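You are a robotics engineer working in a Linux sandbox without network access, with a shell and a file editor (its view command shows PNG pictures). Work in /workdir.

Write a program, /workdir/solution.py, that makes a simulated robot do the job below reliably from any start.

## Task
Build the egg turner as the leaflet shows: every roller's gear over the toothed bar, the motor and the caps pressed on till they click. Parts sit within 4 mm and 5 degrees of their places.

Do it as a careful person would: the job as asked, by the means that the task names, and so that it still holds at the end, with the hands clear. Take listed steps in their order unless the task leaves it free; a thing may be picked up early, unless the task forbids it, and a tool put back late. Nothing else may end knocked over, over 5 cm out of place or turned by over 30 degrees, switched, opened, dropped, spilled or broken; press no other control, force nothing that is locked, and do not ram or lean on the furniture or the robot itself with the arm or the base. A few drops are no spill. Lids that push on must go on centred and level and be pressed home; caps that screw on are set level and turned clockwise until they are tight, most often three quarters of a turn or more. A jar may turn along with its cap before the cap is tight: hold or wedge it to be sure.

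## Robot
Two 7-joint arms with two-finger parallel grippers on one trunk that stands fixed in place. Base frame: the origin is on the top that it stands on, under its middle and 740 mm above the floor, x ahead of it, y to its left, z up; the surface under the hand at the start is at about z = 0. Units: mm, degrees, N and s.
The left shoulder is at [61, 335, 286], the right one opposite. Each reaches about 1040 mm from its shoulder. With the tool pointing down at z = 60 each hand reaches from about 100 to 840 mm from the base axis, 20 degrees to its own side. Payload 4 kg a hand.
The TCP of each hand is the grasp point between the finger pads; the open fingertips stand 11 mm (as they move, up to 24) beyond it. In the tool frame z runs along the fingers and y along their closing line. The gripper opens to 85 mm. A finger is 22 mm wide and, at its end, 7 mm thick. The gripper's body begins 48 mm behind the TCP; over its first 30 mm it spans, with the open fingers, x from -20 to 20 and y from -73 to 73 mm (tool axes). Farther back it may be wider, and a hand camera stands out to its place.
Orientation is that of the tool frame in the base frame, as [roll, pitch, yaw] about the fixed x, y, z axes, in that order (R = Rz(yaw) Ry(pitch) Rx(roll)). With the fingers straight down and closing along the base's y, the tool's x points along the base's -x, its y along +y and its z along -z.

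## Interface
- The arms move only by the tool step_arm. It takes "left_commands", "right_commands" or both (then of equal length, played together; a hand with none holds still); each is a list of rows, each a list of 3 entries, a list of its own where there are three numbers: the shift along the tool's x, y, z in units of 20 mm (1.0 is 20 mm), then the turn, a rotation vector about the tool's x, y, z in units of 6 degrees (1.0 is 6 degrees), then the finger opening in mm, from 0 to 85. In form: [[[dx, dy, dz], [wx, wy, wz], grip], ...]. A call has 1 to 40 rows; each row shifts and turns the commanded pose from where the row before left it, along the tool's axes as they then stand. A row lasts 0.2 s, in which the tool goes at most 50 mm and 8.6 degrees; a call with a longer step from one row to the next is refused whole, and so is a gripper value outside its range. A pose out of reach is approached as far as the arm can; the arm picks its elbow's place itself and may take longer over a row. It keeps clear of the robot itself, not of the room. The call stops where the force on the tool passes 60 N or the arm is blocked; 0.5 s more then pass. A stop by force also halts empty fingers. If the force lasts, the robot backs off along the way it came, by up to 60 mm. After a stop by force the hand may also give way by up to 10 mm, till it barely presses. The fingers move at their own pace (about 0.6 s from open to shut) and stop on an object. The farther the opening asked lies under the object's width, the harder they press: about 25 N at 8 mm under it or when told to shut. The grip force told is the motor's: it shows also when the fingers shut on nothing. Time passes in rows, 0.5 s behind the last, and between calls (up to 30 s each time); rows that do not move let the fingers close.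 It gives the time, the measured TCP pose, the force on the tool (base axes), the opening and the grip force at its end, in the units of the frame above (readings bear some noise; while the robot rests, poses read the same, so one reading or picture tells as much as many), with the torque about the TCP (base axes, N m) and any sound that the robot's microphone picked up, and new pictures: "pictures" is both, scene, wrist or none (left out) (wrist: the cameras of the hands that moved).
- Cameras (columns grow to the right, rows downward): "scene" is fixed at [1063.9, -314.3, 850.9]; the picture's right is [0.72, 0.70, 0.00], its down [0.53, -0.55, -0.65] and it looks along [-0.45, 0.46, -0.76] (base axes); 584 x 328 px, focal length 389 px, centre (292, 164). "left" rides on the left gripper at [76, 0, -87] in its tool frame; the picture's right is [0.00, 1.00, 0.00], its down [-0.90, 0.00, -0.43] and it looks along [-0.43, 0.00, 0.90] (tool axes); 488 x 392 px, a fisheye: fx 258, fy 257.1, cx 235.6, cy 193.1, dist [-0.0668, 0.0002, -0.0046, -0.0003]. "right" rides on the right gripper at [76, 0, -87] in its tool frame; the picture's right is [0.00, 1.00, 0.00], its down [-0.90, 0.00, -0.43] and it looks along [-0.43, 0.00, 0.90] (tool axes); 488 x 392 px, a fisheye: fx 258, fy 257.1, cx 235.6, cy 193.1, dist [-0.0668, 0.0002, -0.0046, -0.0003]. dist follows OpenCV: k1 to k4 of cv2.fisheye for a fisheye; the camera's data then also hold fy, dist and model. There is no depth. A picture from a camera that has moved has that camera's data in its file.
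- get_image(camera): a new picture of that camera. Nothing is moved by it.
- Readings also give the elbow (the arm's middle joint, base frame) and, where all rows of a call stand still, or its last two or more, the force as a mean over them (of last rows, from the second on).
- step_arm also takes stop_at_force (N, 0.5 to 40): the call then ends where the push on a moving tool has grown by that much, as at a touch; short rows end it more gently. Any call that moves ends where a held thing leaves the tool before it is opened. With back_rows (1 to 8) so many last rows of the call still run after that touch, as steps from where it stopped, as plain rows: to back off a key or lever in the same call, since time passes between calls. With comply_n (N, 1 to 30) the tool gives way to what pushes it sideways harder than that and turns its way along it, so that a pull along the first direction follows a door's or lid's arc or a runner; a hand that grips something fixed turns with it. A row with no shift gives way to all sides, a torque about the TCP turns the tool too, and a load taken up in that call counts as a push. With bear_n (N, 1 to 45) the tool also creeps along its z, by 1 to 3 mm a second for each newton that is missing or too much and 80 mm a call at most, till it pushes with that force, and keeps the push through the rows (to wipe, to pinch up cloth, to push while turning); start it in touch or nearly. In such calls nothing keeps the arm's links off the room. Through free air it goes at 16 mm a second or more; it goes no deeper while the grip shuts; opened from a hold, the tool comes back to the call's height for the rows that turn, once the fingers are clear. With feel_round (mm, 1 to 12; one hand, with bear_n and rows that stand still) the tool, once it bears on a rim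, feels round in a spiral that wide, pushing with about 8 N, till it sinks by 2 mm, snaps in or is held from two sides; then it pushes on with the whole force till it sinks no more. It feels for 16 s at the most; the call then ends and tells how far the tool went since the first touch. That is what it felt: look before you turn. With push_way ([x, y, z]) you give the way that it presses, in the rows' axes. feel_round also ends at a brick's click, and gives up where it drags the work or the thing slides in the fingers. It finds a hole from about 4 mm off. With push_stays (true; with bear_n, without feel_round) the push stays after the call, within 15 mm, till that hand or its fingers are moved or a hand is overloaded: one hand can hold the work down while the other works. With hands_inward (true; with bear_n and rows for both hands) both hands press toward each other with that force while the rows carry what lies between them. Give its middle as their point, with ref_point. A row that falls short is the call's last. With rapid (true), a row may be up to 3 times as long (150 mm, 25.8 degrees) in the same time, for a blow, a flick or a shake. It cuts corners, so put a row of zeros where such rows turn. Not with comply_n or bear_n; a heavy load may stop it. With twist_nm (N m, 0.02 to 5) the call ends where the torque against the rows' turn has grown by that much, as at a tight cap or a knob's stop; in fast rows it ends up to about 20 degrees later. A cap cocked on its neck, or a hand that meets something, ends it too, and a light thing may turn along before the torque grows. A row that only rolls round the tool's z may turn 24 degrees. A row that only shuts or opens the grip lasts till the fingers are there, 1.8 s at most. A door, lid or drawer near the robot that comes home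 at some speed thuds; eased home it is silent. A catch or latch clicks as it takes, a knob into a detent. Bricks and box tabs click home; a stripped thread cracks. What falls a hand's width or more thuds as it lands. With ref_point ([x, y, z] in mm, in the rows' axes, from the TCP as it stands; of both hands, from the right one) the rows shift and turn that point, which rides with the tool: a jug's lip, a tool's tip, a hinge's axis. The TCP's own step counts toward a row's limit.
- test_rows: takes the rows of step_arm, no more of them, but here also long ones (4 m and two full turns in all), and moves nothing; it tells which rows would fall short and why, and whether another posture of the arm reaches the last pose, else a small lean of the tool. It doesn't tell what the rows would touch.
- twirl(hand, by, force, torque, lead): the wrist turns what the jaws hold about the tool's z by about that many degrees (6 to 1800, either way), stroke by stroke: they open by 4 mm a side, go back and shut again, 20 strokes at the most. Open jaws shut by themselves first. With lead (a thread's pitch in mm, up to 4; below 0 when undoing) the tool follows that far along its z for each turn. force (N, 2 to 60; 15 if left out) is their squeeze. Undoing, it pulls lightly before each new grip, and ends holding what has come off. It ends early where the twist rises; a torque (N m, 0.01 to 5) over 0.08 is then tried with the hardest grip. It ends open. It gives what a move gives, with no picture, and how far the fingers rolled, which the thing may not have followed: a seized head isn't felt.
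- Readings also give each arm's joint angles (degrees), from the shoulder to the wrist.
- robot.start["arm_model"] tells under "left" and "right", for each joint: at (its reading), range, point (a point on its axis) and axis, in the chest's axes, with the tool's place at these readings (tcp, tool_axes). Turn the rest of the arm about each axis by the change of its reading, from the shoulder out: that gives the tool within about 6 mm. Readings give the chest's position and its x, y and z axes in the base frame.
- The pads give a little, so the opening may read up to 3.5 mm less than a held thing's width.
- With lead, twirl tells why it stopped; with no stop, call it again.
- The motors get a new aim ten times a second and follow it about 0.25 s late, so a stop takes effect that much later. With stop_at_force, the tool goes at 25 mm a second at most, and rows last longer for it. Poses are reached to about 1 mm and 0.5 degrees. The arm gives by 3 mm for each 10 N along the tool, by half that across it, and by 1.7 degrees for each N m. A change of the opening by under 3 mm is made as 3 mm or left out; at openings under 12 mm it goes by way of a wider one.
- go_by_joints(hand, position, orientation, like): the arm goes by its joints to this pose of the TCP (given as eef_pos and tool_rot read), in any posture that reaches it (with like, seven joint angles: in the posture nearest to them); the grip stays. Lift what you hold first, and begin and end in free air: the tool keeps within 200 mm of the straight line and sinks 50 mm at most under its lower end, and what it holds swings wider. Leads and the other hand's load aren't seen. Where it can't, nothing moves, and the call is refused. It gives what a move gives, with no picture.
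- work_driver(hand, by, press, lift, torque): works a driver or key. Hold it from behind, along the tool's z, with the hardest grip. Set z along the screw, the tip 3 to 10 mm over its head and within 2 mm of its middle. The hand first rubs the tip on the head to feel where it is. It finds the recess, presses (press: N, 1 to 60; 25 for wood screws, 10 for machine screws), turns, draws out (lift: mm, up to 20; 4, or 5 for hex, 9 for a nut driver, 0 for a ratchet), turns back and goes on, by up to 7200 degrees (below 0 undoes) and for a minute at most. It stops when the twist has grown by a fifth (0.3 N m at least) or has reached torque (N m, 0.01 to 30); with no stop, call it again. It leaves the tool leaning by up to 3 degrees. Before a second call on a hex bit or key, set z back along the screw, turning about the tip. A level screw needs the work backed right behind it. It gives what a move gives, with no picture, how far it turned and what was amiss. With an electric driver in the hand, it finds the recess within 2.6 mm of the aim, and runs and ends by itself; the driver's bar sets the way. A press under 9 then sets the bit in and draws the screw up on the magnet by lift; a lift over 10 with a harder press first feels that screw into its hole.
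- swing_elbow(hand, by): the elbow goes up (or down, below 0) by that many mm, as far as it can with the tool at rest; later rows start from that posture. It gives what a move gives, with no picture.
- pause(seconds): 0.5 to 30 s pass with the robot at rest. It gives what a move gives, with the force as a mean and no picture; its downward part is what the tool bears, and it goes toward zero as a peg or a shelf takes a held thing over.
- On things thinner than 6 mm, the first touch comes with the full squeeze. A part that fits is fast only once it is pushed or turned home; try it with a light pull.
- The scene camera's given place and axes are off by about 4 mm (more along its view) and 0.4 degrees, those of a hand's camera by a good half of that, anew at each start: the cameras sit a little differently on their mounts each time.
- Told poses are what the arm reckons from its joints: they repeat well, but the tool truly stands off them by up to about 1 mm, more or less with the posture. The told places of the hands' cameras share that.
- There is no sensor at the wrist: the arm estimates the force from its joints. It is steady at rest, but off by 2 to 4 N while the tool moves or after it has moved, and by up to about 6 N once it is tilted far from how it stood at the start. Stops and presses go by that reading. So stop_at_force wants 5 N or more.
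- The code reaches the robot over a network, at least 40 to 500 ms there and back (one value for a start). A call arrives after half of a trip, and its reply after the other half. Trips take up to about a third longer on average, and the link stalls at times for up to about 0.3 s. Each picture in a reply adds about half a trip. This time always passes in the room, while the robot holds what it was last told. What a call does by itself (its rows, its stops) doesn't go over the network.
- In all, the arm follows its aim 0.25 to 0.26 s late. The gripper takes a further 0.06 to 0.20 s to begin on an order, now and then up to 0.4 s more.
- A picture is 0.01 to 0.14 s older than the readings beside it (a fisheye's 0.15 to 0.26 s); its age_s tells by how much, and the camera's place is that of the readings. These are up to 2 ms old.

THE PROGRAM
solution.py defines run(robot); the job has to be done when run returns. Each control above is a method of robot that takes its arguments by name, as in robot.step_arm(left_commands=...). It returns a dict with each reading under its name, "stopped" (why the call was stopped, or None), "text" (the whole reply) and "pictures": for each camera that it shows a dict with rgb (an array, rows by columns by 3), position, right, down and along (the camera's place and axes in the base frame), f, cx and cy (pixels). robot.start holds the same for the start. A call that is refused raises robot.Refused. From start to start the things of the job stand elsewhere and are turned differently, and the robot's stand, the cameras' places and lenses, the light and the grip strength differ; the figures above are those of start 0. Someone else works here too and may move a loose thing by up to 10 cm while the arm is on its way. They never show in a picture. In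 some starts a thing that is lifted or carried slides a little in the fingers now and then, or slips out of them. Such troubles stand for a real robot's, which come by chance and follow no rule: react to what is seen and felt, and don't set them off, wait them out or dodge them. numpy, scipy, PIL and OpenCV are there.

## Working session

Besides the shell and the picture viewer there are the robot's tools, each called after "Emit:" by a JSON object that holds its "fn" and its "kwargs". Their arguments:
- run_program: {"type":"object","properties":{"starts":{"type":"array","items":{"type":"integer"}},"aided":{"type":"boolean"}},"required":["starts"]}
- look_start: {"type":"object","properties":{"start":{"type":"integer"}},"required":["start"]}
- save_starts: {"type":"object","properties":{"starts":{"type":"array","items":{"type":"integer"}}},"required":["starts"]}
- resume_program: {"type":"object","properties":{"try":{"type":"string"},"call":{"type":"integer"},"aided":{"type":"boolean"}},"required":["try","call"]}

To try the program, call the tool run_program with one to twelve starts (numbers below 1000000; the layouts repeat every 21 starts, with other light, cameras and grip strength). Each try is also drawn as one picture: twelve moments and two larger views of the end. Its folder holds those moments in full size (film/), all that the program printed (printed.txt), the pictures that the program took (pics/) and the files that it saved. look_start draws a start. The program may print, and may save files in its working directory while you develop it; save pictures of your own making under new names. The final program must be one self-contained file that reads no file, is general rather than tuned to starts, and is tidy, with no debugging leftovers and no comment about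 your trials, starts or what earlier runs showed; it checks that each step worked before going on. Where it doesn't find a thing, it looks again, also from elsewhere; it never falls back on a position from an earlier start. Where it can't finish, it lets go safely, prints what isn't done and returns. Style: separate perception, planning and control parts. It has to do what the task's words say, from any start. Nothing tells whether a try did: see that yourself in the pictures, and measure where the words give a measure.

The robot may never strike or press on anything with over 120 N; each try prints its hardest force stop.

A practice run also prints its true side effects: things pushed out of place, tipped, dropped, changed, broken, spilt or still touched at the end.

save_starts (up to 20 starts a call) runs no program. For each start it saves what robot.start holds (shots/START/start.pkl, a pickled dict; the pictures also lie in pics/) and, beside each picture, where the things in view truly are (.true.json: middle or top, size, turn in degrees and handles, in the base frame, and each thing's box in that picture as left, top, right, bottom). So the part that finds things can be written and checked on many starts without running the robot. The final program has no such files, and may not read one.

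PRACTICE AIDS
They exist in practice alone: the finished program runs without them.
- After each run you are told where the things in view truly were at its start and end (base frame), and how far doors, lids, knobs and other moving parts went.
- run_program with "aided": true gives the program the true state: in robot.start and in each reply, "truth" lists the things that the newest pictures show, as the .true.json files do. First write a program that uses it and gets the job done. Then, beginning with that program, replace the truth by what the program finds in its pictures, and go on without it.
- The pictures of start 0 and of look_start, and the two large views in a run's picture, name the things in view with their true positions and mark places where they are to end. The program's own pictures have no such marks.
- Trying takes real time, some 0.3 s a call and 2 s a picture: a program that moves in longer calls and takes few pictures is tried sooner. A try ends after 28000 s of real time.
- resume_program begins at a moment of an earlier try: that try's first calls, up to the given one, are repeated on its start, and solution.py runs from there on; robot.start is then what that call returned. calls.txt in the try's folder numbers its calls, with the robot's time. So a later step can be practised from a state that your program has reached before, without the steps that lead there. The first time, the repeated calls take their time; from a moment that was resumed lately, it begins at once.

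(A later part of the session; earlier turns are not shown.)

```bash
cd /workdir; cat src/30_plan.py src/40_control.py
```

```text
# ======================================================================================
# Planning
# ======================================================================================

SHOULDERS = {"left": np.array([61.0, 335.0, 286.0]), "right": np.array([61.0, -335.0, 286.0])}
WRIST_TO_TCP, REACH, WRIST_TURN = 309.5, 714.0, 140.0
CLEAR_HEIGHT = 140.0            # of the TCP, at which a held part passes over everything
CAMERA_PLACE = np.array([76.0, 0.0, -87.0])

STEEPEST_LEAN = 51.0

# The leaflet's steps in their order: each part with its seats in the frame.
SEATS = {
    BAR: [flat(MOTOR_X - BAR_PIN_X, BAR_Y, FLOOR)],
    ROLLER: [flat(x, 0, 22.55, 90) for x in NOTCHES[::-1]],
    KEEPER: [flat(0, y, WALL_TOP + 4) for y in (82, -82)],
    CAP: [flat(x, y, WALL_TOP + 8 + 7.5) for x, y in PINS[::-1]],
    MOTOR: [flat(MOTOR_X, 0, FLOOR)],
    DRIVE_ARM: [flat(MOTOR_X, BAR_Y / 2, FLOOR + MOTOR_TOP + 4.6, 90)],
    DIVIDER: [flat(0, y, 50.4) for y in SLOTS[::-1]],
}


def open_seats(world, kind):
    """The seats that may be filled next. The drive arm's follows the pin of the bar."""
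    seats = [seat for seat in SEATS[kind] if all(apart(seat, thing.seat) > 10 for thing in world.in_frame(kind))]
    if kind is DRIVE_ARM and seats:
        aside = apply(world.in_frame(BAR)[0].pose, (BAR_PIN_X, 0, 0))[0] - MOTOR_X
        return [shift(x=aside / 2) @ seats[0] @ turn("z", -np.degrees(aside / BAR_Y))]
    return seats if kind is CAP else seats[:1]


@dataclasses.dataclass
class Grasp:
    hold: np.ndarray            # the hand's pose in the part's coordinates
    width: float                # of the part between the pads
    opening: float              # of the fingers as they come down over it
    cost: float = 0.0
    final: bool = True          # whether the part can be put into its seat from this grasp


@dataclasses.dataclass
class Move:
    """Take a thing with one hand and bring it to a seat, or else to a free place on the board."""
    side: str
    thing: Thing
    grasp: Grasp
    goal: np.ndarray            # in the frame's coordinates for a seat, else in the base frame
    seat: np.ndarray = None


def nearer_side(pose):
    return min(SHOULDERS, key=lambda side: np.linalg.norm(pose[:3, 3] - SHOULDERS[side]))


def bearing(side, pose):
    x, y = (pose[:3, 3] - SHOULDERS[side])[:2]
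    return float(np.degrees(np.arctan2(y, x)))


def wrist_of(pose):
    return apply(pose, (0, 0, -WRIST_TO_TCP))


def raised(pose, height=CLEAR_HEIGHT):
    return shift(z=max(0.0, height - pose[2, 3])) @ pose


def stretch(side, pose):
    return float(np.linalg.norm(wrist_of(raised(pose)) - SHOULDERS[side]))


def reaches(side, pose, margin=0.0):
    """Whether an arm gets to a pose, with its wrist clear of the leaflet behind the board."""
    x, _, z = wrist_of(pose)
    return (stretch(side, pose) <= REACH + margin and x + margin > 330 + max(0.0, 330 - z)
            and abs(wrap(yaw_of(pose) - bearing(side, pose))) <= WRIST_TURN + margin
            and 180 - tilt_of(pose) <= STEEPEST_LEAN + margin)


def pulled_in(side, pose):
    """The pose moved toward the shoulder till the arm reaches it."""
    while stretch(side, pose) > REACH:
        way = (SHOULDERS[side] - wrist_of(pose))[:2]
        pose = shift(*(5 * way / np.linalg.norm(way))) @ pose
    return pose


def camera_pose(place, yaw, lean=0.0):
    """The hand's pose that puts its camera at a place."""
    pose = hand_pose((0, 0, 0), yaw, lean)
    return shift(*(np.asarray(place, float) - apply(pose, CAMERA_PLACE))) @ pose


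def look_pose(side, target, yaw, height, slant=15.0, aside=0.0):
    """A pose from which the camera, that high over the target and that far to its left, looks back at it."""
    def candidate(turned, lean):
        place = target[:2] + height * np.tan(np.radians(slant)) * heading(turned) + aside * heading(turned + 90)
        return camera_pose(np.r_[place, target[2] + height], turned, lean)

    outward = bearing(side, shift(*target))
    pose = candidate(outward + np.clip(wrap(yaw - outward), -WRIST_TURN + 15, WRIST_TURN - 15), 0)
    if stretch(side, pose) < REACH + 30:
        return pulled_in(side, pose)
    for lean in (0, 10, 20):
        pose = candidate(outward, lean)
        if reaches(side, pose):
            break
    return pulled_in(side, pose)


def route(side, start, goal):
    """Poses from start to goal that turn the wrist the way it can go, and keep it within reach."""
    yaws = [bearing(side, p) + wrap(yaw_of(p) - bearing(side, p)) for p in (start, goal)]
    tilts = [six_of(inverse(hand_pose(p[:3, 3], yaw)) @ p) for p, yaw in zip((start, goal), yaws)]
    turning = abs(yaws[1] - yaws[0]) + np.linalg.norm(tilts[1] - tilts[0])
    count = int(np.ceil(max(turning / 7.5, np.linalg.norm(goal[:3, 3] - start[:3, 3]) / 36, 1)))
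    poses = []
    for share in np.arange(1, count + 1) / count:
        def mix(a, b):
            return a + (b - a) * share
        pose = hand_pose((0, 0, mix(start[2, 3], goal[2, 3])), mix(*yaws)) @ nudge(mix(*tilts))
        poses.append(shift(*(mix(wrist_of(start), wrist_of(goal)) - wrist_of(pose))[:2]) @ pose)
    return poses


def hold_at(point, flip, lean, depth, width, roll=0.0):
    """The hand's pose that has a point depth behind the fingertips, in the middle between the pads."""
    return (turn("z", flip) @ shift(*point) @ turn("x", 180 + roll) @ turn("y", lean)
            @ shift(z=depth - fingertip(width)))


def lying(thing):
    return 45 < tilt_of(thing.pose) < 135


def grasps(thing):
    """The ways to take a thing. The camera's side of the hand is toward the near end of a strip."""
    kind, found = thing.kind, []

    def add(width, opening, flips, places, leans, depth, final=True, rolls=(0,), base=np.eye(4), cost=0.0):
        for flip, (rank, (x, z)), lean, roll in itertools.product(flips, enumerate(places), leans, rolls):
            hold = base @ hold_at((x, 0, z), flip, lean, depth - 11 * np.sin(np.radians(abs(lean))), width, roll)
            total = cost + rank + (abs(lean) + abs(roll)) / 8
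            found.extend([Grasp(hold, width, opening, total, final), Grasp(hold, width, width + 5, total + 4, final)])

    both, leans = (0, 180), (0, 10, -10, 20, -20)
    if kind is BAR:
        add(11, 26, [180], [(-126.5, 20)], leans, 8)
        add(11, 26, [0], [(126.5, 20)], leans, 8, final=False)
    elif kind is ROLLER:
        add(22, 32, both, [(-7, 0), (20, 0), (-25, 0)], (0,), 5.5, rolls=(0, 10, -10))
        add(22, 32, both, [(-7, 0), (20, 0), (-25, 0)], leans[1:], 6.5, rolls=(0, 10, -10))
    elif kind is KEEPER:
        add(16, 28, both, [(36, 0)], leans[:3], 3)
        add(16, 24, both, [(0, 0), (50, 0)], leans, 3, final=False)
    elif kind is DRIVE_ARM:
        add(18, 28, both, [(-22, 0)], leans[:3], 3)
        add(18, 26, both, [(0, 0), (22, 0)], leans, 3, final=False)
    elif kind is DIVIDER:
        add(4, 20, both, [(30, 8), (55, 8)], leans, 7)
    elif kind is MOTOR:
        level = inverse(thing.pose) @ flat(*apply(thing.pose, (0, 0, 22)), yaw_of(thing.pose)) @ shift(z=-22)
        add(50, 62, both, [(0, 22), (0, 26)], leans, 7)
        for base in (np.eye(4), level):
            add(50, 62, both, [(0, 22), (0, 26)], leans + (30, -30), 7, final=False, base=base)
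            add(40, 52, (90, 270), [(0, 22), (0, 26)], leans + (30, -30), 7, final=False, base=base)
    elif lying(thing):
        add(16.5, 28, both, [(0, 0), (3, 0), (-3, 0), (5.5, 0), (-5.5, 0)], leans + (25, -25, 45, -45), 6.6,
            final=False, rolls=(0, 15, -15), base=turn("y", -90))
        add(15, 25, (90, 270), [(0, 0), (4, 0), (-4, 0), (0, 4), (0, 8.3)], leans + (30, 45), 6.6, final=False,
            base=turn("y", -90), cost=3)
    else:
        upright = tilt_of(thing.pose) < 90
        add(17, 28, range(0, 360, 15), [(0, 0), (4, 0), (-4, 0), (0, 3)], (0, 10, 20) + (() if upright else (-25,)),
            5, final=upright, base=np.eye(4) if upright else turn("y", 180))
    return sorted(found, key=lambda grasp: grasp.cost)


def clearance(points, obstacles):
    """How far the nearest of the points stays from the obstacles, up to 20 mm."""
    least = 20.0
    for shape, pose in obstacles:
        local = apply(inverse(pose), points)
        local = local[((local > shape.low - least) & (local < shape.high + least)).all(1)]
        if len(local):
            least = min(least, shape.distance(local).min())
    return least


def hand_room(hand, grasp, obstacles):
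    """The room that the fingers have round a part, both open and shut on it."""
    points = np.vstack([gripper_shape(int(opening)).skin for opening in (grasp.width, grasp.opening)])
    points = apply(hand, points)
    return clearance(points[points[:, 2] < 90], obstacles)


def seat_variants(kind, seat):
    turns = range(0, 360, 15) if kind is CAP else (0, 180) if kind.reversible else (0,)
    return [seat @ turn("z", angle) for angle in turns]


def carried(kind, hold):
    """The hold as it counts for setting down: a roller may turn about its own axle."""
    if kind is not ROLLER:
        return hold
    return turn("x", -np.degrees(np.arctan2(hold[2, 1] * np.sign(hold[1, 1]), abs(hold[1, 1])))) @ hold


def seat_under(world, thing, seats):
    """The seat that a loose part already lies in, if there is one."""
    for seat in seats:
        variants = seat_variants(thing.kind, seat)
        if min(offset(thing.kind, thing.pose, world.frame @ variant) for variant in variants) < SEAT_TOLERANCE - 0.7:
            return seat
    return None


def gripped(kind, grasp, before):
    """A part's pose in the hand once the pads have squared it, from its pose there before they shut."""
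    planned = inverse(grasp.hold)
    slid = shift(before[0, 3] - planned[0, 3], 0, before[2, 3] - planned[2, 3]) @ planned
    return inverse(carried(kind, inverse(slid)))


def seat_cost(world, side, kind, variant, hold):
    """What speaks against filling a seat this way round; None where the hand can't."""
    in_frame = variant @ carried(kind, hold)
    hand = world.frame @ in_frame
    if not reaches(side, hand) or (kind is DRIVE_ARM and in_frame[1, 3] < BAR_Y / 2):
        return None
    if kind is CAP:
        return abs(wrap(yaw_of(in_frame) + 90)) / 30
    return abs(wrap(yaw_of(hand) - bearing(side, hand))) / 100


def plan_seating(world, thing, seats, sides, least_room=0.0):
    """The best move that takes a thing straight to one of the seats, with its cost; or None."""
    obstacles, options = world.obstacles(thing), []
    for grasp, (side, side_cost) in itertools.product(grasps(thing), sides.items()):
        hand = thing.pose @ grasp.hold
        if grasp.final and reaches(side, hand):
            cost = grasp.cost + side_cost + abs(wrap(yaw_of(hand) - bearing(side, hand))) / 100
            options.append((cost, side, grasp))
    best = None
    for cost, side, grasp in sorted(options, key=lambda option: option[0]):
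        if best and cost >= best[0]:
            break
        ends = [(extra + 2 * rank, seat, variant) for rank, seat in enumerate(seats)
                for variant in seat_variants(thing.kind, seat)
                for extra in [seat_cost(world, side, thing.kind, variant, grasp.hold)] if extra is not None]
        room = hand_room(thing.pose @ grasp.hold, grasp, obstacles) if ends else -np.inf
        if room > least_room:
            extra, seat, variant = min(ends, key=lambda end: end[0])
            cost += extra + max(0.0, 2 - room) * 2
            if not best or cost < best[0]:
                best = cost, Move(side, thing, grasp, variant, seat)
    return best


def free_places(world, without):
    """Places on the board with room around them, the roomiest and most central first."""
    scene, places = world.scene(without), []
    for x, y in itertools.product(range(-120, 121, 30), range(-400, 401, 20)):
        place = apply(world.board, (x, y, 0))
        ring = np.array([np.r_[place[:2] + r * heading(a), world.level + 5]
                         for r in (0, 20, 40) for a in range(0, 360, 45)])
        room = clearance(ring, scene)
        if room > 2:
            places.append((np.hypot(x + 20, (y + 30) / 3) / 20 - room, place))
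    return [place for _, place in sorted(places, key=lambda item: item[0])]


def set_down_pose(world, thing, grasp, attitude, place):
    """The part's pose when it, or else a fingertip, has just come down to the board."""
    corners = np.vstack([thing.kind.shape.corners, apply(grasp.hold, gripper_shape(int(grasp.width)).corners)])
    heights = apply(attitude, corners)[:, 2]
    own = heights[:len(thing.kind.shape.corners)].min()
    lowest = min(own, heights.min() - 0.5)
    return shift(place[0], place[1], world.level - lowest) @ attitude if own - lowest < 3.5 else None


def has_room(side, thing, grasp, goal, obstacles):
    """Whether a hand can set a thing down at a goal without touching anything else."""
    hand = goal @ carried(thing.kind, grasp.hold)
    return (reaches(side, hand) and hand_room(shift(z=3) @ hand, grasp, obstacles) > 2
            and clearance(apply(shift(z=5) @ goal, thing.kind.shape.skin), obstacles) > 4)


def plan_setting_down(world, thing, sides, attitudes, least_room, useful=lambda pose: True):
    """A move that sets a thing down on a free place in one of the attitudes, if useful likes it there."""
    obstacles, verdicts, takes = world.obstacles(thing), {}, []
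    for grasp, (side, side_cost) in itertools.product(grasps(thing), sides.items()):
        hand = thing.pose @ grasp.hold
        if (reaches(side, hand) and 180 - tilt_of(attitudes[0] @ grasp.hold) <= STEEPEST_LEAN
                and set_down_pose(world, thing, grasp, attitudes[0], (0, 0)) is not None):
            takes.append((grasp.cost + side_cost, side, grasp))
    takes.sort(key=lambda take: take[0])
    roomy = (take for take in takes if hand_room(thing.pose @ take[2].hold, take[2], obstacles) > least_room)
    takes = list(itertools.islice(roomy, 12))
    places = free_places(world, thing)[:40] if takes else []
    for (_, side, grasp), (i, place), (j, attitude) in itertools.product(takes, enumerate(places), enumerate(attitudes)):
        goal = set_down_pose(world, thing, grasp, attitude, place)
        if has_room(side, thing, grasp, goal, obstacles):
            if (i, j) not in verdicts:
                verdicts[i, j] = useful(goal)
            if verdicts[i, j]:
                return Move(side, thing, grasp, goal)
    return None


def plan_tipping(world, thing, sides, least_room):
    """A move that tips a cap by most of a quarter turn toward standing; its weight does the rest."""
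    attitude = turn("y", 17 if lying(thing) else 107)
    yaws = sorted(range(-180, 180, 30), key=lambda yaw: abs(wrap(yaw - yaw_of(thing.pose @ turn("y", -90)))))
    return plan_setting_down(world, thing, sides, [turn("z", yaw) @ attitude for yaw in yaws], least_room)


def plan_putting_aside(world, move, hold):
    """Where to set down a part that is held badly. A divider, which can't stand alone, goes back where it was."""
    thing, obstacles = move.thing, world.obstacles()
    if thing.kind is DIVIDER:
        return thing.pose
    grasp = dataclasses.replace(move.grasp, hold=inverse(hold))
    for place, yaw in itertools.product(free_places(world, None)[:40], range(0, 360, 30)):
        goal = set_down_pose(world, thing, grasp, turn("z", yaw_of(thing.pose) + yaw), place)
        if goal is not None and has_room(move.side, thing, grasp, goal, obstacles):
            return goal
    return thing.pose


def plan_move(world, thing, seats, sides):
    """The next move for a thing: to a seat, or else one that brings it nearer to that; or None."""
    def direct(least_room):
        if thing.kind is CAP and tilt_of(thing.pose) > 45:
            return plan_tipping(world, thing, sides, least_room)
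        seating = plan_seating(world, thing, seats, sides, least_room)
        return seating and seating[1]

    def useful(goal):
        was, thing.pose = thing.pose, goal
        onward = direct(0.3)
        thing.pose = was
        return onward is not None

    lie = turn("y", 90 * round(tilt_of(thing.pose) / 90)) if thing.kind is CAP else np.eye(4)
    start = yaw_of(thing.pose @ inverse(lie))
    attitudes = [turn("z", yaw) @ lie for yaw in sorted(range(-180, 180, 30), key=lambda y: abs(wrap(y - start)))]
    for least_room in (0.3, -2.5):
        move = direct(least_room) or plan_setting_down(world, thing, sides, attitudes, least_room, useful)
        if move:
            return move
    return None


# ======================================================================================
# Control
# ======================================================================================

STIFFNESS = 2.1                 # of an arm that presses down, in N per mm


class Trouble(Exception):
    """A step didn't go as planned; the job backs off, looks and tries again."""


class Arm:
    """One arm with its gripper and its camera.

    Rows build on the pose last commanded, which the robot doesn't tell. aim is the arm's own
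    account of it; each arrival, which scatters a little, corrects that account by a share.
    """

    def __init__(self, robot, side):
        self.robot, self.side = robot, side
        self.grip, self.clicks = 85.0, 0
        self._read(robot.start)
        self._forget_aim()
        picture = robot.start["pictures"][side]
        axes = Rotation.from_matrix(np.transpose([picture[k] for k in ("right", "down", "along")])).as_matrix()
        self.mount, self.gain = inverse(self.pose) @ pose_of(axes, picture["position"]), exposure_gain(picture)

    def _read(self, reply):
        self.reply = reply
        rotation = Rotation.from_euler("xyz", reply[self.side + "_tool_rot"], degrees=True)
        self.pose = pose_of(rotation.as_matrix(), reply[self.side + "_eef_pos"])
        self.opening = reply[self.side + "_grip_width"]
        self.force = np.asarray(reply[self.side + "_force"], float)
        self.joints = np.asarray(reply[self.side + "_joint angles"], float)
        sounds = [line for line in reply["text"].lower().splitlines() if line.startswith("heard")]
        self.clicks += any(word in line for line in sounds for word in ("click", "snap"))

    def _forget_aim(self):
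        self.aim, self.arrivals = self.pose, 0

    def _rows(self, way, pace):
        rows, last = [], self.aim
        for pose in way:
            step = six_of(inverse(last) @ pose)
            count = max(1, int(np.ceil(max(np.linalg.norm(step[:3]) / pace, np.linalg.norm(step[3:]) / 8.4))))
            for k in range(count):
                along = nudge(step * k / count)[:3, :3].T @ step[:3]
                rows.append([(along / count / 20).tolist(), (step[3:] / count / 6).tolist(), self.grip])
            last = pose
        return rows

    def move(self, *way, grip=None, still=0, pace=48.0, **options):
        """Go through the poses in straight lines. Tells why the robot stopped, if it did."""
        self.grip = self.grip if grip is None else float(np.clip(grip, 0, 85))
        rows = self._rows(way, pace) + [[[0, 0, 0], [0, 0, 0], self.grip]] * still
        self.aim = way[-1] if way else self.aim
        while rows:
            batch, rows = rows[:40], rows[40:]
            wanted = {k: v for k, v in options.items() if k != "pictures" or not rows}
            try:
                self._read(self.robot.step_arm(**{self.side + "_commands": batch}, **wanted))
            except self.robot.Refused as refusal:
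                self._forget_aim()
                raise Trouble(f"the {self.side} arm refused a move: {refusal}") from refusal
            if self.reply["stopped"]:
                self._forget_aim()
                return self.reply["stopped"]
        return None

    def miss(self, goal):
        """How far the tool is from a goal; a degree counts as two millimetres."""
        return float(np.linalg.norm(six_of(inverse(goal) @ self.pose) * (1, 1, 1, 2, 2, 2)))

    def go(self, *way, **options):
        """A move through free air, which has to arrive."""
        stopped = self.move(*way, **options)
        if way and not stopped and self.miss(way[-1]) > 4:
            self._forget_aim()
            stopped = self.move(way[-1], **options)
        if stopped or (way and self.miss(way[-1]) > 6):
            self._forget_aim()
            raise Trouble(f"the {self.side} arm didn't arrive: {stopped or 'it fell short'}")
        if way:
            self.arrivals += 1
            self.aim = self.aim @ nudge(max(0.25, 1 / self.arrivals) * six_of(inverse(self.aim) @ self.pose))

    def travel(self, goal, **options):
        """Up, across at a clear height and down again."""
        start, end = raised(self.pose), raised(goal)
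        way = [start, start] if start[2, 3] > self.pose[2, 3] + 1 else []
        way += route(self.side, start, end)
        self.go(*way, *([end, goal] if end[2, 3] > goal[2, 3] + 1 else []), **options)

    def view(self):
        return View(self.reply["pictures"][self.side], self.pose, self.mount, self.opening, self.gain)

    def look(self, goal=None, direct=False, **options):
        """Come to rest, at a goal if there is one, and take a picture."""
        if goal is None or direct:
            self.go(*([] if goal is None else [goal]), still=3, pictures="wrist", **options)
        else:
            self.travel(goal, still=3, pictures="wrist", **options)
        return self.view()

    def unwind(self):
        """Go aside by the joints, into the plain posture with the elbow up; failing that, by rows."""
        goal = self.park_pose
        sign, outward = (-1 if self.side == "left" else 1), bearing(self.side, goal)
        like = [sign * outward, 25, 0, 90, 0, 65, sign * wrap(yaw_of(goal) - outward)]
        orientation = Rotation.from_matrix(goal[:3, :3]).as_euler("xyz", degrees=True)
        self.go(raised(self.pose, 230))
        try:
            self._read(self.robot.go_by_joints(hand=self.side, position=goal[:3, 3].tolist(),
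                                               orientation=orientation.tolist(), like=like))
            self._forget_aim()
        except self.robot.Refused:
            self.travel(goal)

    @property
    def park_pose(self):
        return hand_pose((480, 480 if self.side == "left" else -480, 280), 0)

    def feel(self, goal, force=6.0, pace=4.0, **options):
        """Move slowly toward a goal till something is touched. Tells how far over the goal it ended."""
        self.move(goal, stop_at_force=force, pace=pace, still=1, **options)
        return self.pose[2, 3] - goal[2, 3]

    def press(self, forces, **options):
        """Bear down with one force after the other till a click is heard; then ease off."""
        clicks = self.clicks
        for force in forces:
            stopped = self.move(still=8, bear_n=force, push_way=(-self.pose[2, :3]).tolist(), **options)
            if stopped or self.clicks > clicks:
                break
        self._forget_aim()
        self.move(shift(z=max(0.0, self.force[2] - 3) / STIFFNESS) @ self.pose, pace=5)
        self._forget_aim()
```

```bash
cd /workdir; cat src/50_job.py; cat dev/hook.py
```

```text
# ======================================================================================
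# The job
# ======================================================================================

SURVEY = {"right": (-200, 40), "left": (480, 260)}      # where along y each hand looks over the table
VANTAGES = ((610, 0, 380), (660, -90, 300), (560, 90, 300))     # x, shift along y and height, in turn
KIT = ((BAR, 1), (ROLLER, 6), (KEEPER, 2), (DIVIDER, 2), (DRIVE_ARM, 1), (MOTOR, 1), (CAP, 4))
# How high over its seat a part is still free of it.
ENTRY = {BAR: 10, ROLLER: 28, KEEPER: 22, CAP: 14, MOTOR: 12, DRIVE_ARM: 18, DIVIDER: 23}
# Each try to seat a part: by how many steps it is shifted along its length, and how firmly it is put down.
TRIES = ((0, 6), (1, 10), (-1, 10))
STEP = {BAR: 0.8, ROLLER: 2.0, KEEPER: 0.8, CAP: 0.8, MOTOR: 0.8, DRIVE_ARM: 0.8, DIVIDER: 1.8}
TROUBLES_PER_STEP, MOVES_PER_STEP = 12, 40


class Job:
    """Works through the leaflet's steps with one arm at a time, while the other waits aside."""

    def __init__(self, robot):
        self.arms = {side: Arm(robot, side) for side in SHOULDERS}
        self.world, self.active = World(), self.arms["right"]
        self.vantages = itertools.cycle(VANTAGES)
        self.task = None                # the move under way, once its part is in the hand
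        self.taken = self.hold = None   # that part's pose in the hand: as it was gripped, and as last seen
        self.slid = False               # whether it has slid there
        self.misses = 0                 # how often it has failed to go into its seat

    @property
    def held(self):
        return self.task and self.task.thing

    # ---- Arms -------------------------------------------------------------------------

    def use(self, side):
        """Give one arm the work space, after the other has left it."""
        arm = self.arms[side]
        if self.active is not arm:
            self.active.travel(self.active.park_pose)
        self.active = arm
        if abs(arm.joints[2]) > 70 and self.held is None:
            arm.unwind()
        return arm

    def sides(self):
        """What it costs to use each arm."""
        return {side: 0.0 if arm is self.active else 1.5 for side, arm in self.arms.items()}

    # ---- Looking ----------------------------------------------------------------------

    def look_over(self, side, vantage):
        """One hand's views of its half of the table."""
        arm, (x, along, height) = self.use(side), vantage
        return [arm.look(pulled_in(side, camera_pose((x, y + along, height), 0, 12)), grip=85) for y in SURVEY[side]]

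    def get_ready(self):
        """Bring both arms into a plain posture, and find the cameras' seats and the kit."""
        for arm in self.arms.values():
            arm.unwind()
        vantage, views = next(self.vantages), []
        for side in SURVEY:
            own = self.look_over(side, vantage)
            self.calibrate(views + own)
            for view in own:
                view.mount = self.active.mount
            views += own
        self.take_stock(views)
        return True

    def calibrate(self, views):
        """Find how the camera sits on the active hand, from close views of the frame."""
        arm, frame = self.active, find_base(views, self.world, FRAME)
        if frame is None:
            raise Trouble("the frame isn't in sight")
        middle = frame[:3, 3] + (0, 0, 120)
        poses = [hand_pose(middle, yaw) for yaw in (-60, 20, 100)] + [camera_pose(middle + (-100, 0, 130), 0, 35)]
        close = [arm.look(pulled_in(arm.side, pose)) for pose in poses]
        mount, frame = fit_mount(close, frame)
        if not all(convincing(fit_outline([view], FRAME, frame, np.full(6, 0.3), (), (2,))) for view in close):
            raise Trouble("the views of the frame don't agree")
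        arm.mount, self.world.frame = mount, frame

    def take_stock(self, views):
        """Find the frame, the board and all loose parts anew."""
        world = self.world
        world.loose = []
        for kind in (FRAME, BOARD):
            pose = find_base(views, world, kind)
            if pose is None:
                raise Trouble(f"the {kind.name} isn't in sight")
            setattr(world, kind.name, pose)
        for kind, count in KIT:
            count -= len(world.in_frame(kind))
            if count:
                world.loose += [Thing(kind, fit.pose) for fit in search(views, world, kind, count, world.area())]

    def survey(self):
        """Look over the whole table again, each time from other places."""
        vantage, sides = next(self.vantages), self.sides()
        self.take_stock([view for side in sorted(sides, key=sides.get) for view in self.look_over(side, vantage)])

    def examine(self, thing, side, yaw):
        """Look closely at a loose part, and follow it if it has been moved."""
        arm, small = self.use(side), thing.kind in (CAP, MOTOR)
        for _ in range(3):
            target = thing.pose[:3, 3]
            stations = ((150, 30, 25), (160, 0, -25)) if small else ((230, 20, 55), (210, 15, -55))
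            views = [arm.look(look_pose(side, target, yaw, *station), grip=85) for station in stations]
            fit = refind(views, self.world, thing)
            if fit is None:
                views.append(arm.look(look_pose(side, target, bearing(side, thing.pose), 300, 10)))
                fit = refind(views, self.world, thing)
            if fit is None:
                break
            thing.pose = fit.pose
            if np.linalg.norm(fit.pose[:3, 3] - target) < 25:
                return views
        self.world.loose.remove(thing)
        raise Trouble(f"a {thing.kind.name} isn't where it was")

    def watch_frame(self, views):
        """Bring the frame's pose up to date. Where close views leave a doubt, one from high up decides."""
        arm, world = self.active, self.world
        fit = track_frame(views, world, [(self.held.kind.shape, arm.pose @ self.hold)] if self.task else [])
        if not certain(fit):
            note("frame in doubt", fit)
            back, above = arm.pose, camera_pose(world.frame[:3, 3] + (50, 0, 340), 0, 5)
            pose = find_base([arm.look(pulled_in(arm.side, above))], world, FRAME)
            if pose is None:
                raise Trouble("the frame isn't in sight")
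            if offset(FRAME, pose, fit.pose) > 4:
                world.frame = pose
                raise Trouble("the frame isn't where it was")
            arm.travel(back)
        world.frame = fit.pose

    def watch_held(self, view):
        """Bring the held part's pose in the hand up to date."""
        fit, slid = fit_held(view, self.held.kind, self.taken, self.world.scene())
        note("held", fit, "SLID" * slid, six_of(inverse(self.taken) @ fit.pose))
        if fit.support < 0.4:
            raise Trouble(f"the {self.held.kind.name} isn't in the hand as it was")
        self.hold = fit.pose
        if slid:
            self.taken, self.slid = fit.pose, True

    def side_views(self, target):
        """Look at a point of the frame from over the frame's middle and from straight above."""
        arm, yaw = self.active, yaw_of(self.active.pose)
        inward = np.sign(target[:2] @ heading(yaw - yaw_of(self.world.frame) - 90) + 1e-6)
        views = [arm.look(look_pose(arm.side, apply(self.world.frame, target), yaw, 200, 20, aside * inward), grip=85)
                 for aside in (110, -15)]
        self.watch_frame(views)
        return views

    def check(self, thing):
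        """Look whether a part sits in its seat; if it doesn't, it counts as loose again."""
        world = self.world
        fit = fit_seated(self.side_views(thing.pose[:3, 3]), world, thing)
        note("check " + thing.kind.name, fit, *end_shifts(thing.kind, fit.pose, world.frame @ thing.seat))
        if fit.score < 0.75 or not sits(world, thing, fit):
            world.unfit(thing, fit.pose)
            raise Trouble(f"a {thing.kind.name} doesn't sit in its place")
        thing.pose = slid_along(world, thing, fit)

    def review(self, *kinds):
        """Look whether all parts of some kinds still sit in their seats."""
        world, views = self.world, self.side_views(np.array([30.0, 0.0, 80.0]))
        for thing in [thing for kind in kinds for thing in world.in_frame(kind)]:
            fit = fit_seated(views, world, thing)
            note("review " + thing.kind.name, fit, *end_shifts(thing.kind, fit.pose, world.frame @ thing.seat))
            if not sits(world, thing, fit):
                self.check(thing)

    # ---- Handling ---------------------------------------------------------------------

    def choose(self, things, seats):
        """Choose the next of some loose parts and look at it. One that has been handled comes first."""
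        plans = [plan for thing in things for plan in [plan_seating(self.world, thing, seats, self.sides())] if plan]
        if plans and not things[-1].disturbed:
            move = min(plans, key=lambda plan: plan[0])[1]
        else:
            move = plan_move(self.world, things[-1], seats, self.sides())
        if move:
            return move.thing, self.examine(move.thing, move.side, yaw_of(move.thing.pose @ move.grasp.hold))
        side = nearer_side(things[-1].pose)
        return things[-1], self.examine(things[-1], side, bearing(side, things[-1].pose))

    def plan(self, thing, seats, views):
        """Plan a part's move; the hand that is to make it takes its own look first."""
        side = self.active.side
        move = plan_move(self.world, thing, seats, self.sides())
        if move and move.side != side:
            views = self.examine(thing, move.side, yaw_of(thing.pose @ move.grasp.hold))
            move = plan_move(self.world, thing, seats, {move.side: 0.0, side: 50.0})
        if move is None:
            self.world.loose.remove(thing)
            raise Trouble(f"there is no way to take the {thing.kind.name}")
        return move, views

    def grip(self, hand, grasp, name):
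        """Bring the open fingers down round a part and shut them. Tells the hand's pose as they began to shut."""
        arm = self.active
        if arm.feel(hand) > 2.5:
            raise Trouble(f"the fingers met something over the {name}")
        before = arm.pose
        arm.move(grip=0, still=1)
        if not grasp.width - 4.5 < arm.opening < grasp.width + 3:
            arm.move(grip=max(grasp.opening, arm.opening + 6), still=1)
            raise Trouble(f"the fingers didn't shut on the {name}")
        return before

    def pick(self, move, views):
        """Look once more from just over the part, take it and lift it."""
        arm, thing, grasp = self.use(move.side), move.thing, move.grasp
        top = apply(thing.pose, thing.kind.shape.corners)[:, 2].max()
        hand = thing.pose @ grasp.hold
        rise = top + 8 - apply(hand, gripper_shape(int(grasp.opening)).corners)[:, 2].min()
        view = arm.look(shift(z=rise) @ hand, grip=grasp.opening)
        pose = confirm(views, view, self.world, thing)
        if pose is None:
            raise Trouble(f"the {thing.kind.name} has been moved")
        thing.pose, hand = pose, pose @ grasp.hold
        arm.move(shift(z=rise - 3) @ hand)
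        before = self.grip(hand, grasp, thing.kind.name)
        self.task, self.slid, self.misses = move, False, 0
        self.taken = self.hold = gripped(thing.kind, grasp, inverse(before) @ thing.pose)
        self.world.loose.remove(thing)
        arm.go(shift(z=20) @ arm.pose, pace=7)

    def let_go(self, opening):
        """Open a little and draw the fingers straight up."""
        arm, thing, self.task = self.active, self.held, None
        thing.pose, thing.disturbed = arm.pose @ self.hold, True
        self.world.loose.append(thing)
        arm.move(grip=opening, still=1)
        arm.move(shift(z=25) @ arm.pose, pace=8)

    def set_down(self, goal):
        arm, thing, hand = self.active, self.held, goal @ inverse(self.hold)
        arm.travel(shift(z=20) @ hand)
        arm.feel(hand, pace=2.5)
        self.let_go(self.task.grasp.opening)
        if thing.kind is CAP and tilt_of(thing.pose) < 45:
            thing.pose = flat(*thing.pose[:2, 3], self.world.level + CAP.height)

    def line_up(self, goal):
        """Hold the part over a place in the frame and look at both, till they agree."""
        arm, kind = self.active, self.held.kind
        lift = shift(z=68 - apply(goal, kind.shape.corners)[:, 2].min())
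        for direct in (False, True, True):
            hand = self.world.frame @ goal @ inverse(self.hold)
            if not reaches(arm.side, hand, margin=8):
                self.misses = len(TRIES)
                raise Trouble(f"the {kind.name} can't be brought to its place as it is held")
            view = arm.look(lift @ hand, direct)
            self.watch_held(view)
            self.watch_frame([view])
            if offset(kind, view.hand @ self.hold, lift @ self.world.frame @ goal) < 3:
                break

    def lower(self, goal):
        """Bring the held part down into its seat. Tells how high over that it came to rest.

        The bar comes down clear of the rear wall, and then lets that wall guide it into its channel.
        A part that has slid in the fingers is known less well, so the hand feels deeper for its seat.
        """
        arm, kind = self.active, self.held.kind
        first, last = (shift(y=-2.5), shift(y=0.5)) if kind is BAR else (np.eye(4), np.eye(4))
        self.line_up(first @ goal)
        steps, force = TRIES[self.misses]
        goal, beyond = goal @ shift(x=steps * STEP[kind]), 5.0 if self.slid else 0.5
        over, hand = (self.world.frame @ step @ goal @ inverse(self.hold) for step in (first, last))
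        arm.go(shift(z=ENTRY[kind] + 2) @ over, shift(z=ENTRY[kind]) @ hand, still=1, pace=5, stop_at_force=10)
        gap = arm.feel(shift(z=-beyond) @ hand, force, pace=2.5) - beyond
        note("down " + kind.name, (arm.pose - hand)[:3, 3], arm.force, arm.reply["stopped"] is not None)
        return gap

    def press_home(self, thing):
        """Press a cap or the motor with the fingertips. Tells whether it has clicked or is down."""
        arm, clicks = self.active, self.active.clicks
        opening, top = (20, MOTOR_TOP) if thing.kind is MOTOR else (0, CAP.shape.high[2])
        place = apply(self.world.frame @ thing.seat, (0, 0, top + fingertip(opening)))
        hand = hand_pose(place, yaw_of(arm.pose))
        arm.go(shift(z=30) @ hand)
        arm.go(shift(z=14) @ hand, grip=opening, still=5)
        arm.feel(shift(z=-3) @ hand)
        note("touch", arm.pose[2, 3] - place[2])
        arm.press((25, 35, 45))
        gap = arm.pose[2, 3] - place[2]
        note("pushed", gap, arm.clicks - clicks, arm.force)
        arm.move(shift(z=25) @ arm.pose, pace=8)
        return arm.clicks > clicks or abs(gap) < 1.5

    def insert(self):
        """Put the held part into its seat, and press it on if it is to click."""
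        arm, move, world = self.active, self.task, self.world
        thing, clicks = move.thing, arm.clicks
        gap = self.lower(move.goal)
        if thing.kind in (CAP, MOTOR):
            if gap > 5.5:
                arm.press((10,), feel_round=3)
            if arm.clicks == clicks:
                arm.press((14, 20, 26))
            gap = (arm.pose @ self.hold - world.frame @ move.goal)[2, 3]
            note("pressed", arm.clicks - clicks, gap, arm.force)
        elif gap < 3.5:
            fit, _ = fit_held(arm.look(), thing.kind, self.hold, world.scene())
            gap = overhang(thing.kind, arm.pose @ fit.pose, world.frame @ move.goal) if convincing(fit) else gap
            note("gap", gap, fit)
        clicked = arm.clicks > clicks and thing.kind in (CAP, MOTOR)
        if gap > 4 and not clicked:
            raise Trouble(f"the {thing.kind.name} didn't go down into its place")
        self.let_go(arm.opening + (4 if thing.kind is ROLLER else 8))
        self.finish(thing, move.seat, clicked)

    def finish(self, thing, seat, clicked):
        """Count a part as fitted once it has clicked or is seen in its seat; press it if it has yet to click."""
        self.world.fit(thing, seat)
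        if not clicked:
            self.check(thing)
            if thing.kind in (CAP, MOTOR) and not self.press_home(thing):
                self.world.unfit(thing, self.world.frame @ thing.pose)
                raise Trouble(f"the {thing.kind.name} didn't click")

    def centre_bar(self):
        """Find the bar's pin, and slide the bar back by its tower if the rollers have shifted it."""
        world, bar = self.world, self.world.in_frame(BAR)[0]
        tower = apply(bar.seat, (BAR_PIN_X, 0, 20))
        arm = self.use(nearer_side(world.frame @ shift(*tower)))
        fit = fit_slider(self.side_views(tower), world, bar)
        note("bar", fit, slid_along(world, bar, fit)[0, 3] - bar.seat[0, 3])
        if convincing(fit):
            bar.pose = slid_along(world, bar, fit)
        if apart(bar.pose, bar.seat) < 2.5:
            return True
        grasp = next(grasp for grasp in grasps(bar) if reaches(arm.side, world.frame @ bar.pose @ grasp.hold))
        hand = world.frame @ bar.pose @ grasp.hold
        arm.travel(shift(z=45) @ hand, grip=grasp.width + 9)
        self.grip(hand, grasp, BAR.name)
        arm.feel(shift(*(world.frame @ (bar.seat - bar.pose))[:3, 3]) @ arm.pose, pace=1)
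        arm.move(grip=grasp.width + 9, still=1)
        arm.move(shift(z=45) @ arm.pose, pace=8)
        bar.pose = bar.seat
        return False

    def recover(self):
        """After a trouble: get the hand clear, and find out whether it still holds its part."""
        arm, move = self.active, self.task
        if move:
            self.misses += 1
            if arm.opening < max(move.grasp.width - 4.5, 1.5):
                self.let_go(move.grasp.opening)
                move.thing.pose = fallen(self.world, move.thing)
        arm.move(shift(z=15) @ arm.pose, pace=5)
        arm.move(raised(arm.pose))

    def retire(self):
        """Put down what is still held, and take the hand clear of the work."""
        with contextlib.suppress(Trouble):
            if self.task:
                self.set_down(plan_putting_aside(self.world, self.task, self.hold))
        with contextlib.suppress(Trouble):
            if self.task:
                self.active.feel(shift(z=-200) @ self.active.pose)
                self.let_go(self.task.grasp.opening)
            self.active.travel(self.active.park_pose)

    # ---- Steps ------------------------------------------------------------------------

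    def advance(self, kind):
        """Bring one part of a kind into a seat, or nearer to that. Tells whether all of them sit."""
        world, seats = self.world, open_seats(self.world, kind)
        if not seats:
            if kind in (ROLLER, KEEPER):
                self.review(kind)
            return True
        if self.task is None:
            if not world.spare(kind):
                self.survey()
            if not world.spare(kind):
                raise Trouble(f"no {kind.name} is in sight")
            thing, views = self.choose(world.spare(kind), seats)
            seat = seat_under(world, thing, seats)
            if seat is not None:
                self.finish(thing, seat, clicked=False)
                return False
            self.pick(*self.plan(thing, seats, views))
        if self.task.seat is None:
            self.set_down(self.task.goal)
        elif self.misses < len(TRIES):
            self.insert()
        else:
            self.set_down(plan_putting_aside(world, self.task, self.hold))
        return False

    def conclude(self):
        """See to the last two kinds of parts, which nothing holds down. Tells whether they sit."""
        if not (self.advance(DRIVE_ARM) and self.advance(DIVIDER)):
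            return False
        self.review(DRIVE_ARM, DIVIDER)
        return True

    def persist(self, action, *arguments):
        """Repeat an action till it tells that it is done, backing off after each trouble."""
        troubles = 0
        for _ in range(MOVES_PER_STEP):
            try:
                if action(*arguments):
                    return
            except Trouble as trouble:
                print(f"Trouble: {trouble}.")
                self.recover()
                troubles += 1
                if troubles == TROUBLES_PER_STEP:
                    break
        raise Trouble("a step has failed too often")

    def run(self):
        try:
            self.persist(self.get_ready)
            for kind in (BAR, ROLLER, KEEPER, CAP, MOTOR):
                self.persist(self.advance, kind)
            self.persist(self.centre_bar)
            self.persist(self.conclude)
            print("The egg turner is built.")
        except Trouble as trouble:
            missing = [(len(seats) - len(self.world.in_frame(kind)), kind.name) for kind, seats in SEATS.items()]
            print(f"Not done, as {trouble}. Still to be fitted:",
                  ", ".join(f"{count} x {name}" for count, name in missing if count) or "nothing")
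        finally:
            self.retire()


def run(robot):
    Job(robot).run()


# ---- dev logging ----
import pickle as _pk, traceback as _tb, time as _tm, sys as _sys, io as _io
_LOG=dict(views=[],calls=[],truth=[],events=[])
_view=Arm.view;_read=Arm._read;_run=run;_J=[None]
def _state():
    j=_J[0]
    if j is None: return None
    w=j.world
    return dict(frame=w.frame,board=w.board,loose=[(t.kind.name,t.pose) for t in w.loose],fitted=[(t.kind.name,t.pose) for t in w.fitted],held=j.held and j.held.kind.name,hold=j.hold)
def _v(s):
    v=_view(s);p=s.reply['pictures'][s.side];f=_sys._getframe(2);who=[]
    while f and len(who)<3:
        if not f.f_code.co_name.startswith('<'): who.append(f.f_code.co_name)
        f=f.f_back
    _LOG['views'].append(dict(side=s.side,hand=s.pose,mount=s.mount,w=s.opening,pic={k:x for k,x in p.items() if k!='rgb'},png=cv2.imencode('.png',np.asarray(p['rgb']))[1],who=who,state=_state(),call=len(_LOG['calls']),truth=s.reply.get('truth')))
    return v
def _r(s,r):
    _read(s,r)
    if r is not s.robot.start: _LOG['calls'].append(dict(side=s.side,t=r['time'],pose=s.pose,aim=getattr(s,'_goal',None),w=s.opening,f=s.force,q=s.joints,stopped=r['stopped'],text=r['text'],who=_sys._getframe(3).f_code.co_name+'<'+_sys._getframe(4).f_code.co_name))
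_mv=Arm.move
def _m(s,*way,**k):
    s._goal=way[-1] if way else s.pose
    return _mv(s,*way,**k)
Arm.move=_m;Arm.view=_v;Arm._read=_r
_init=Job.__init__
def _i(s,robot): _init(s,robot);_J[0]=s
Job.__init__=_i
def _wrap(name):
    f=getattr(Job,name)
    def g(s,*a,**k):
        m=a[0] if a else None
        d='%s %s cost %.1f %s'%(m.side,m.thing.kind.name,m.grasp.cost,np.round(m.thing.pose[:3,3])) if isinstance(m,Move) else ''
        print('[c%d v%d t%.0f] %s %s'%(len(_LOG['calls']),len(_LOG['views']),_LOG['calls'][-1]['t'] if _LOG['calls'] else 0,name,d))
        return f(s,*a,**k)
    setattr(Job,name,g)
for _n in ('pick','set_down','survey','recover'):
    if hasattr(Job,_n): _wrap(_n)
def note(*a):
    print('  '+' '.join('%.2f/%.2f/%d'%(x.support,x.ends,x.seen) if isinstance(x,Fit) else '%.1f'%x if isinstance(x,float) else str(x) for x in a))
def run(robot):
    np.set_printoptions(precision=1,suppress=True,linewidth=170);t=_tm.process_time()
    try: _run(robot)
    except Exception: _tb.print_exc(file=_sys.stdout)
    _LOG['end']=_state();_pk.dump(_LOG,open('log.pkl','wb'));print('cpu %.0f'%(_tm.process_time()-t));print(' '*2000)
```

```bash
cd /workdir; cat dev/base.py; cat dev/ed.py; ls runs | tail -40
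```

```text
import sys,glob,pickle,time,types
sys.path.insert(0,'/workdir/dev')
from geo import mosaic,save
for f in sorted(glob.glob('/workdir/src/*.py')): exec(compile(open(f).read(),f,'exec'))
np.set_printoptions(precision=2,suppress=True,linewidth=170)
M0=pose_of(np.array([[0,1,0],[-0.9028,0,-0.4301],[-0.4301,0,0.9028]]).T,[75.7,0,-87.25]);M0[:3,:3]=Rotation.from_matrix(M0[:3,:3]).as_matrix()
STARTS=(0,1,2,3,4,5,8,10,13,14,18,19)
def data(st,run='009'):
    D=pickle.load(open(f'/workdir/runs/{run}_start{st}/shots.pkl','rb'))
    try: M=pickle.load(open('/workdir/dev/mounts.pkl','rb'))
    except Exception: M={}
    for s in D['shots']: s['view']=View(s['pic'],s['pose'],M.get((st,s['side']),M0),s['w'])
    return D
def P(T): return np.r_[T[:3,3],Rotation.from_matrix(T[:3,:3]).as_euler('xyz',degrees=True)]
def overlay(view,items,k=2,around=None,half=(60,45),scene=(),gamma=1.0):
    im=cv2.resize((255*(np.clip(view.rgb,0,255)/255)**gamma).astype(np.uint8),None,fx=k,fy=k,interpolation=cv2.INTER_CUBIC)
    for shape,pose in items:
        _,px,n=outline(view,shape,pose,scene)
        for p in px:
            q=(p+.5)*k-.5;cv2.circle(im,(int(q[0]*16),int(q[1]*16)),10,(255,0,255),-1,cv2.LINE_AA,4)
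    if around is not None:
        u=view.project(np.array(around,float));x=int(np.clip(u[0]-half[0],0,488-2*half[0]));y=int(np.clip(u[1]-half[1],0,392-2*half[1]))
        im=im[y*k:(y+2*half[1])*k,x*k:(x+2*half[0])*k]
    return im
KN={k.name:k for k,_ in KIT}
def log(run):
    f=sorted(glob.glob(f'/workdir/runs/{run}*/log.pkl'))[0];L=pickle.load(open(f,'rb'))
    G={s:exposure_gain(dict(rgb=cv2.imread(f[:-7]+f'pics/000_{s}.png'))) for s in('left','right')}
    for v in L['views']:
        v['view']=View(dict(v['pic'],rgb=cv2.imdecode(v['png'],1)),v['hand'],v['mount'],v['w'],G[v['side']])
    return L
def calls(L,a,b):
    for i in range(a,min(b,len(L['calls']))):
        c=L['calls'][i];t=c['text'];snd=[l for l in t.split('\n') if not l.startswith(('left','right','time','chest','pic'))]
        print(i+1,c['side'][0],'%.0f'%c['t'],c['who'],np.round(c['pose'][:3,3],1),'yaw %.0f lean %.1f'%(yaw_of(c['pose']),180-tilt_of(c['pose'])),'d',np.round((c['pose']-c['aim'])[:3,3],1) if c['aim'] is not None else '','w',c['w'],'F',c['f'],' '.join(snd)[:200])
def world_of(s):
    w=World();w.frame,w.board=s['frame'],s['board'];w.loose=[Thing(KN[n],p) for n,p in s['loose']];w.fitted=[Thing(KN[n],p) for n,p in s['fitted']];return w
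def items(v):
    s=v['state'];out=[(KN[n].shape,p) for n,p in s['loose']]
    if s['frame'] is not None: out+=[(KN[n].shape,s['frame']@p) for n,p in s['fitted']]+[(FRAME.shape,s['frame'])]
    if s['held']: out.append((KN[s['held']].shape,v['hand']@s['hold']))
    return out
def sheet(L,idx,n=3,k=1,ov=False,gamma=0.8):
    ims=[overlay(L['views'][i]['view'],items(L['views'][i]) if ov else [],k=k,gamma=gamma,scene=items(L['views'][i]) if ov else ()) for i in idx]
    save(mosaic(ims,n,labels=['%d %s'%(i,L['views'][i]['who'][0]) for i in idx]))
def tru(v,word): return [(np.array(t.get('centre',t.get('top'))).astype(int).tolist(),t.get('tilt')) for t in v['truth'] or [] if word in t['name']]
def bel(v,word): return [np.round(p[:3,3]).astype(int).tolist()+[round(tilt_of(p))] for n,p in v['state']['loose'] if word in n]
def news(L):
    "true places outside the frame that were never seen before"
    known={};out=[]
    for i,v in enumerate(L['views']):
        F=v['state']['frame']
        for t in v['truth'] or []:
            c=np.array(t.get('centre',t.get('top')),float);k=known.setdefault(t['name'],[])
            if all(np.linalg.norm(c-o)>5 for o in k):
                k.append(c)
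                if i>11 and not (abs(apply(inverse(F),c)[:2]-(30,0))<(165,95)).all(): out.append((i,v['who'][0],t['name'],c.astype(int).tolist(),t.get('yaw'),t.get('tilt')))
    return out
def plot(series,xr,yr,size=(700,260),title=''):
    im=np.full((size[1],size[0],3),255,np.uint8)
    def px(x,y): return int((x-xr[0])/(xr[1]-xr[0])*(size[0]-1)),int((yr[1]-y)/(yr[1]-yr[0])*(size[1]-1))
    for y in range(int(yr[0]),int(yr[1])+1): cv2.line(im,px(xr[0],y),px(xr[1],y),(120,)*3 if y==0 else (225,)*3,1)
    for (x,y,m),c in zip(series,((200,0,0),(0,140,0),(0,0,220),(0,0,0))):
        p=[px(a,b) for a,b in zip(x,y)];cv2.polylines(im,[np.array(p)],False,c,1,cv2.LINE_AA)
        for q,k in zip(p,m):
            if k: cv2.circle(im,q,3,c,-1)
    cv2.putText(im,title,(5,15),0,.5,(0,0,0));return im
import glob
def sub(a,b):
    hits=[f for f in sorted(glob.glob('/workdir/src/*.py'))+['/workdir/dev/hook.py'] if a in open(f).read()]
    assert len(hits)==1 and open(hits[0]).read().count(a)==1,(hits,a)
    s=open(hits[0]).read();open(hits[0],'w').write(s.replace(a,b))
def between(a,b,new):
    hits=[f for f in sorted(glob.glob('/workdir/src/*.py')) if a in open(f).read()]
    assert len(hits)==1,(hits,a)
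    s=open(hits[0]).read();i=s.index(a);j=s.index(b,i+1) if b else len(s)
    open(hits[0],'w').write(s[:i]+new+s[j:])
009_start3
009_start4
009_start5
009_start8
010_start0
011_start0
011_start14
011_start3
012_start0
012_start1
012_start10
012_start13
012_start2
012_start3
012_start4
012_start5
013_start11
013_start12
013_start15
013_start17
013_start20
013_start29
013_start35
013_start37
013_start39
013_start6
013_start7
013_start9
014_start100
014_start101
014_start102
014_start103
014_start104
014_start105
014_start106
014_start107
014_start108
014_start109
014_start110
014_start111
```

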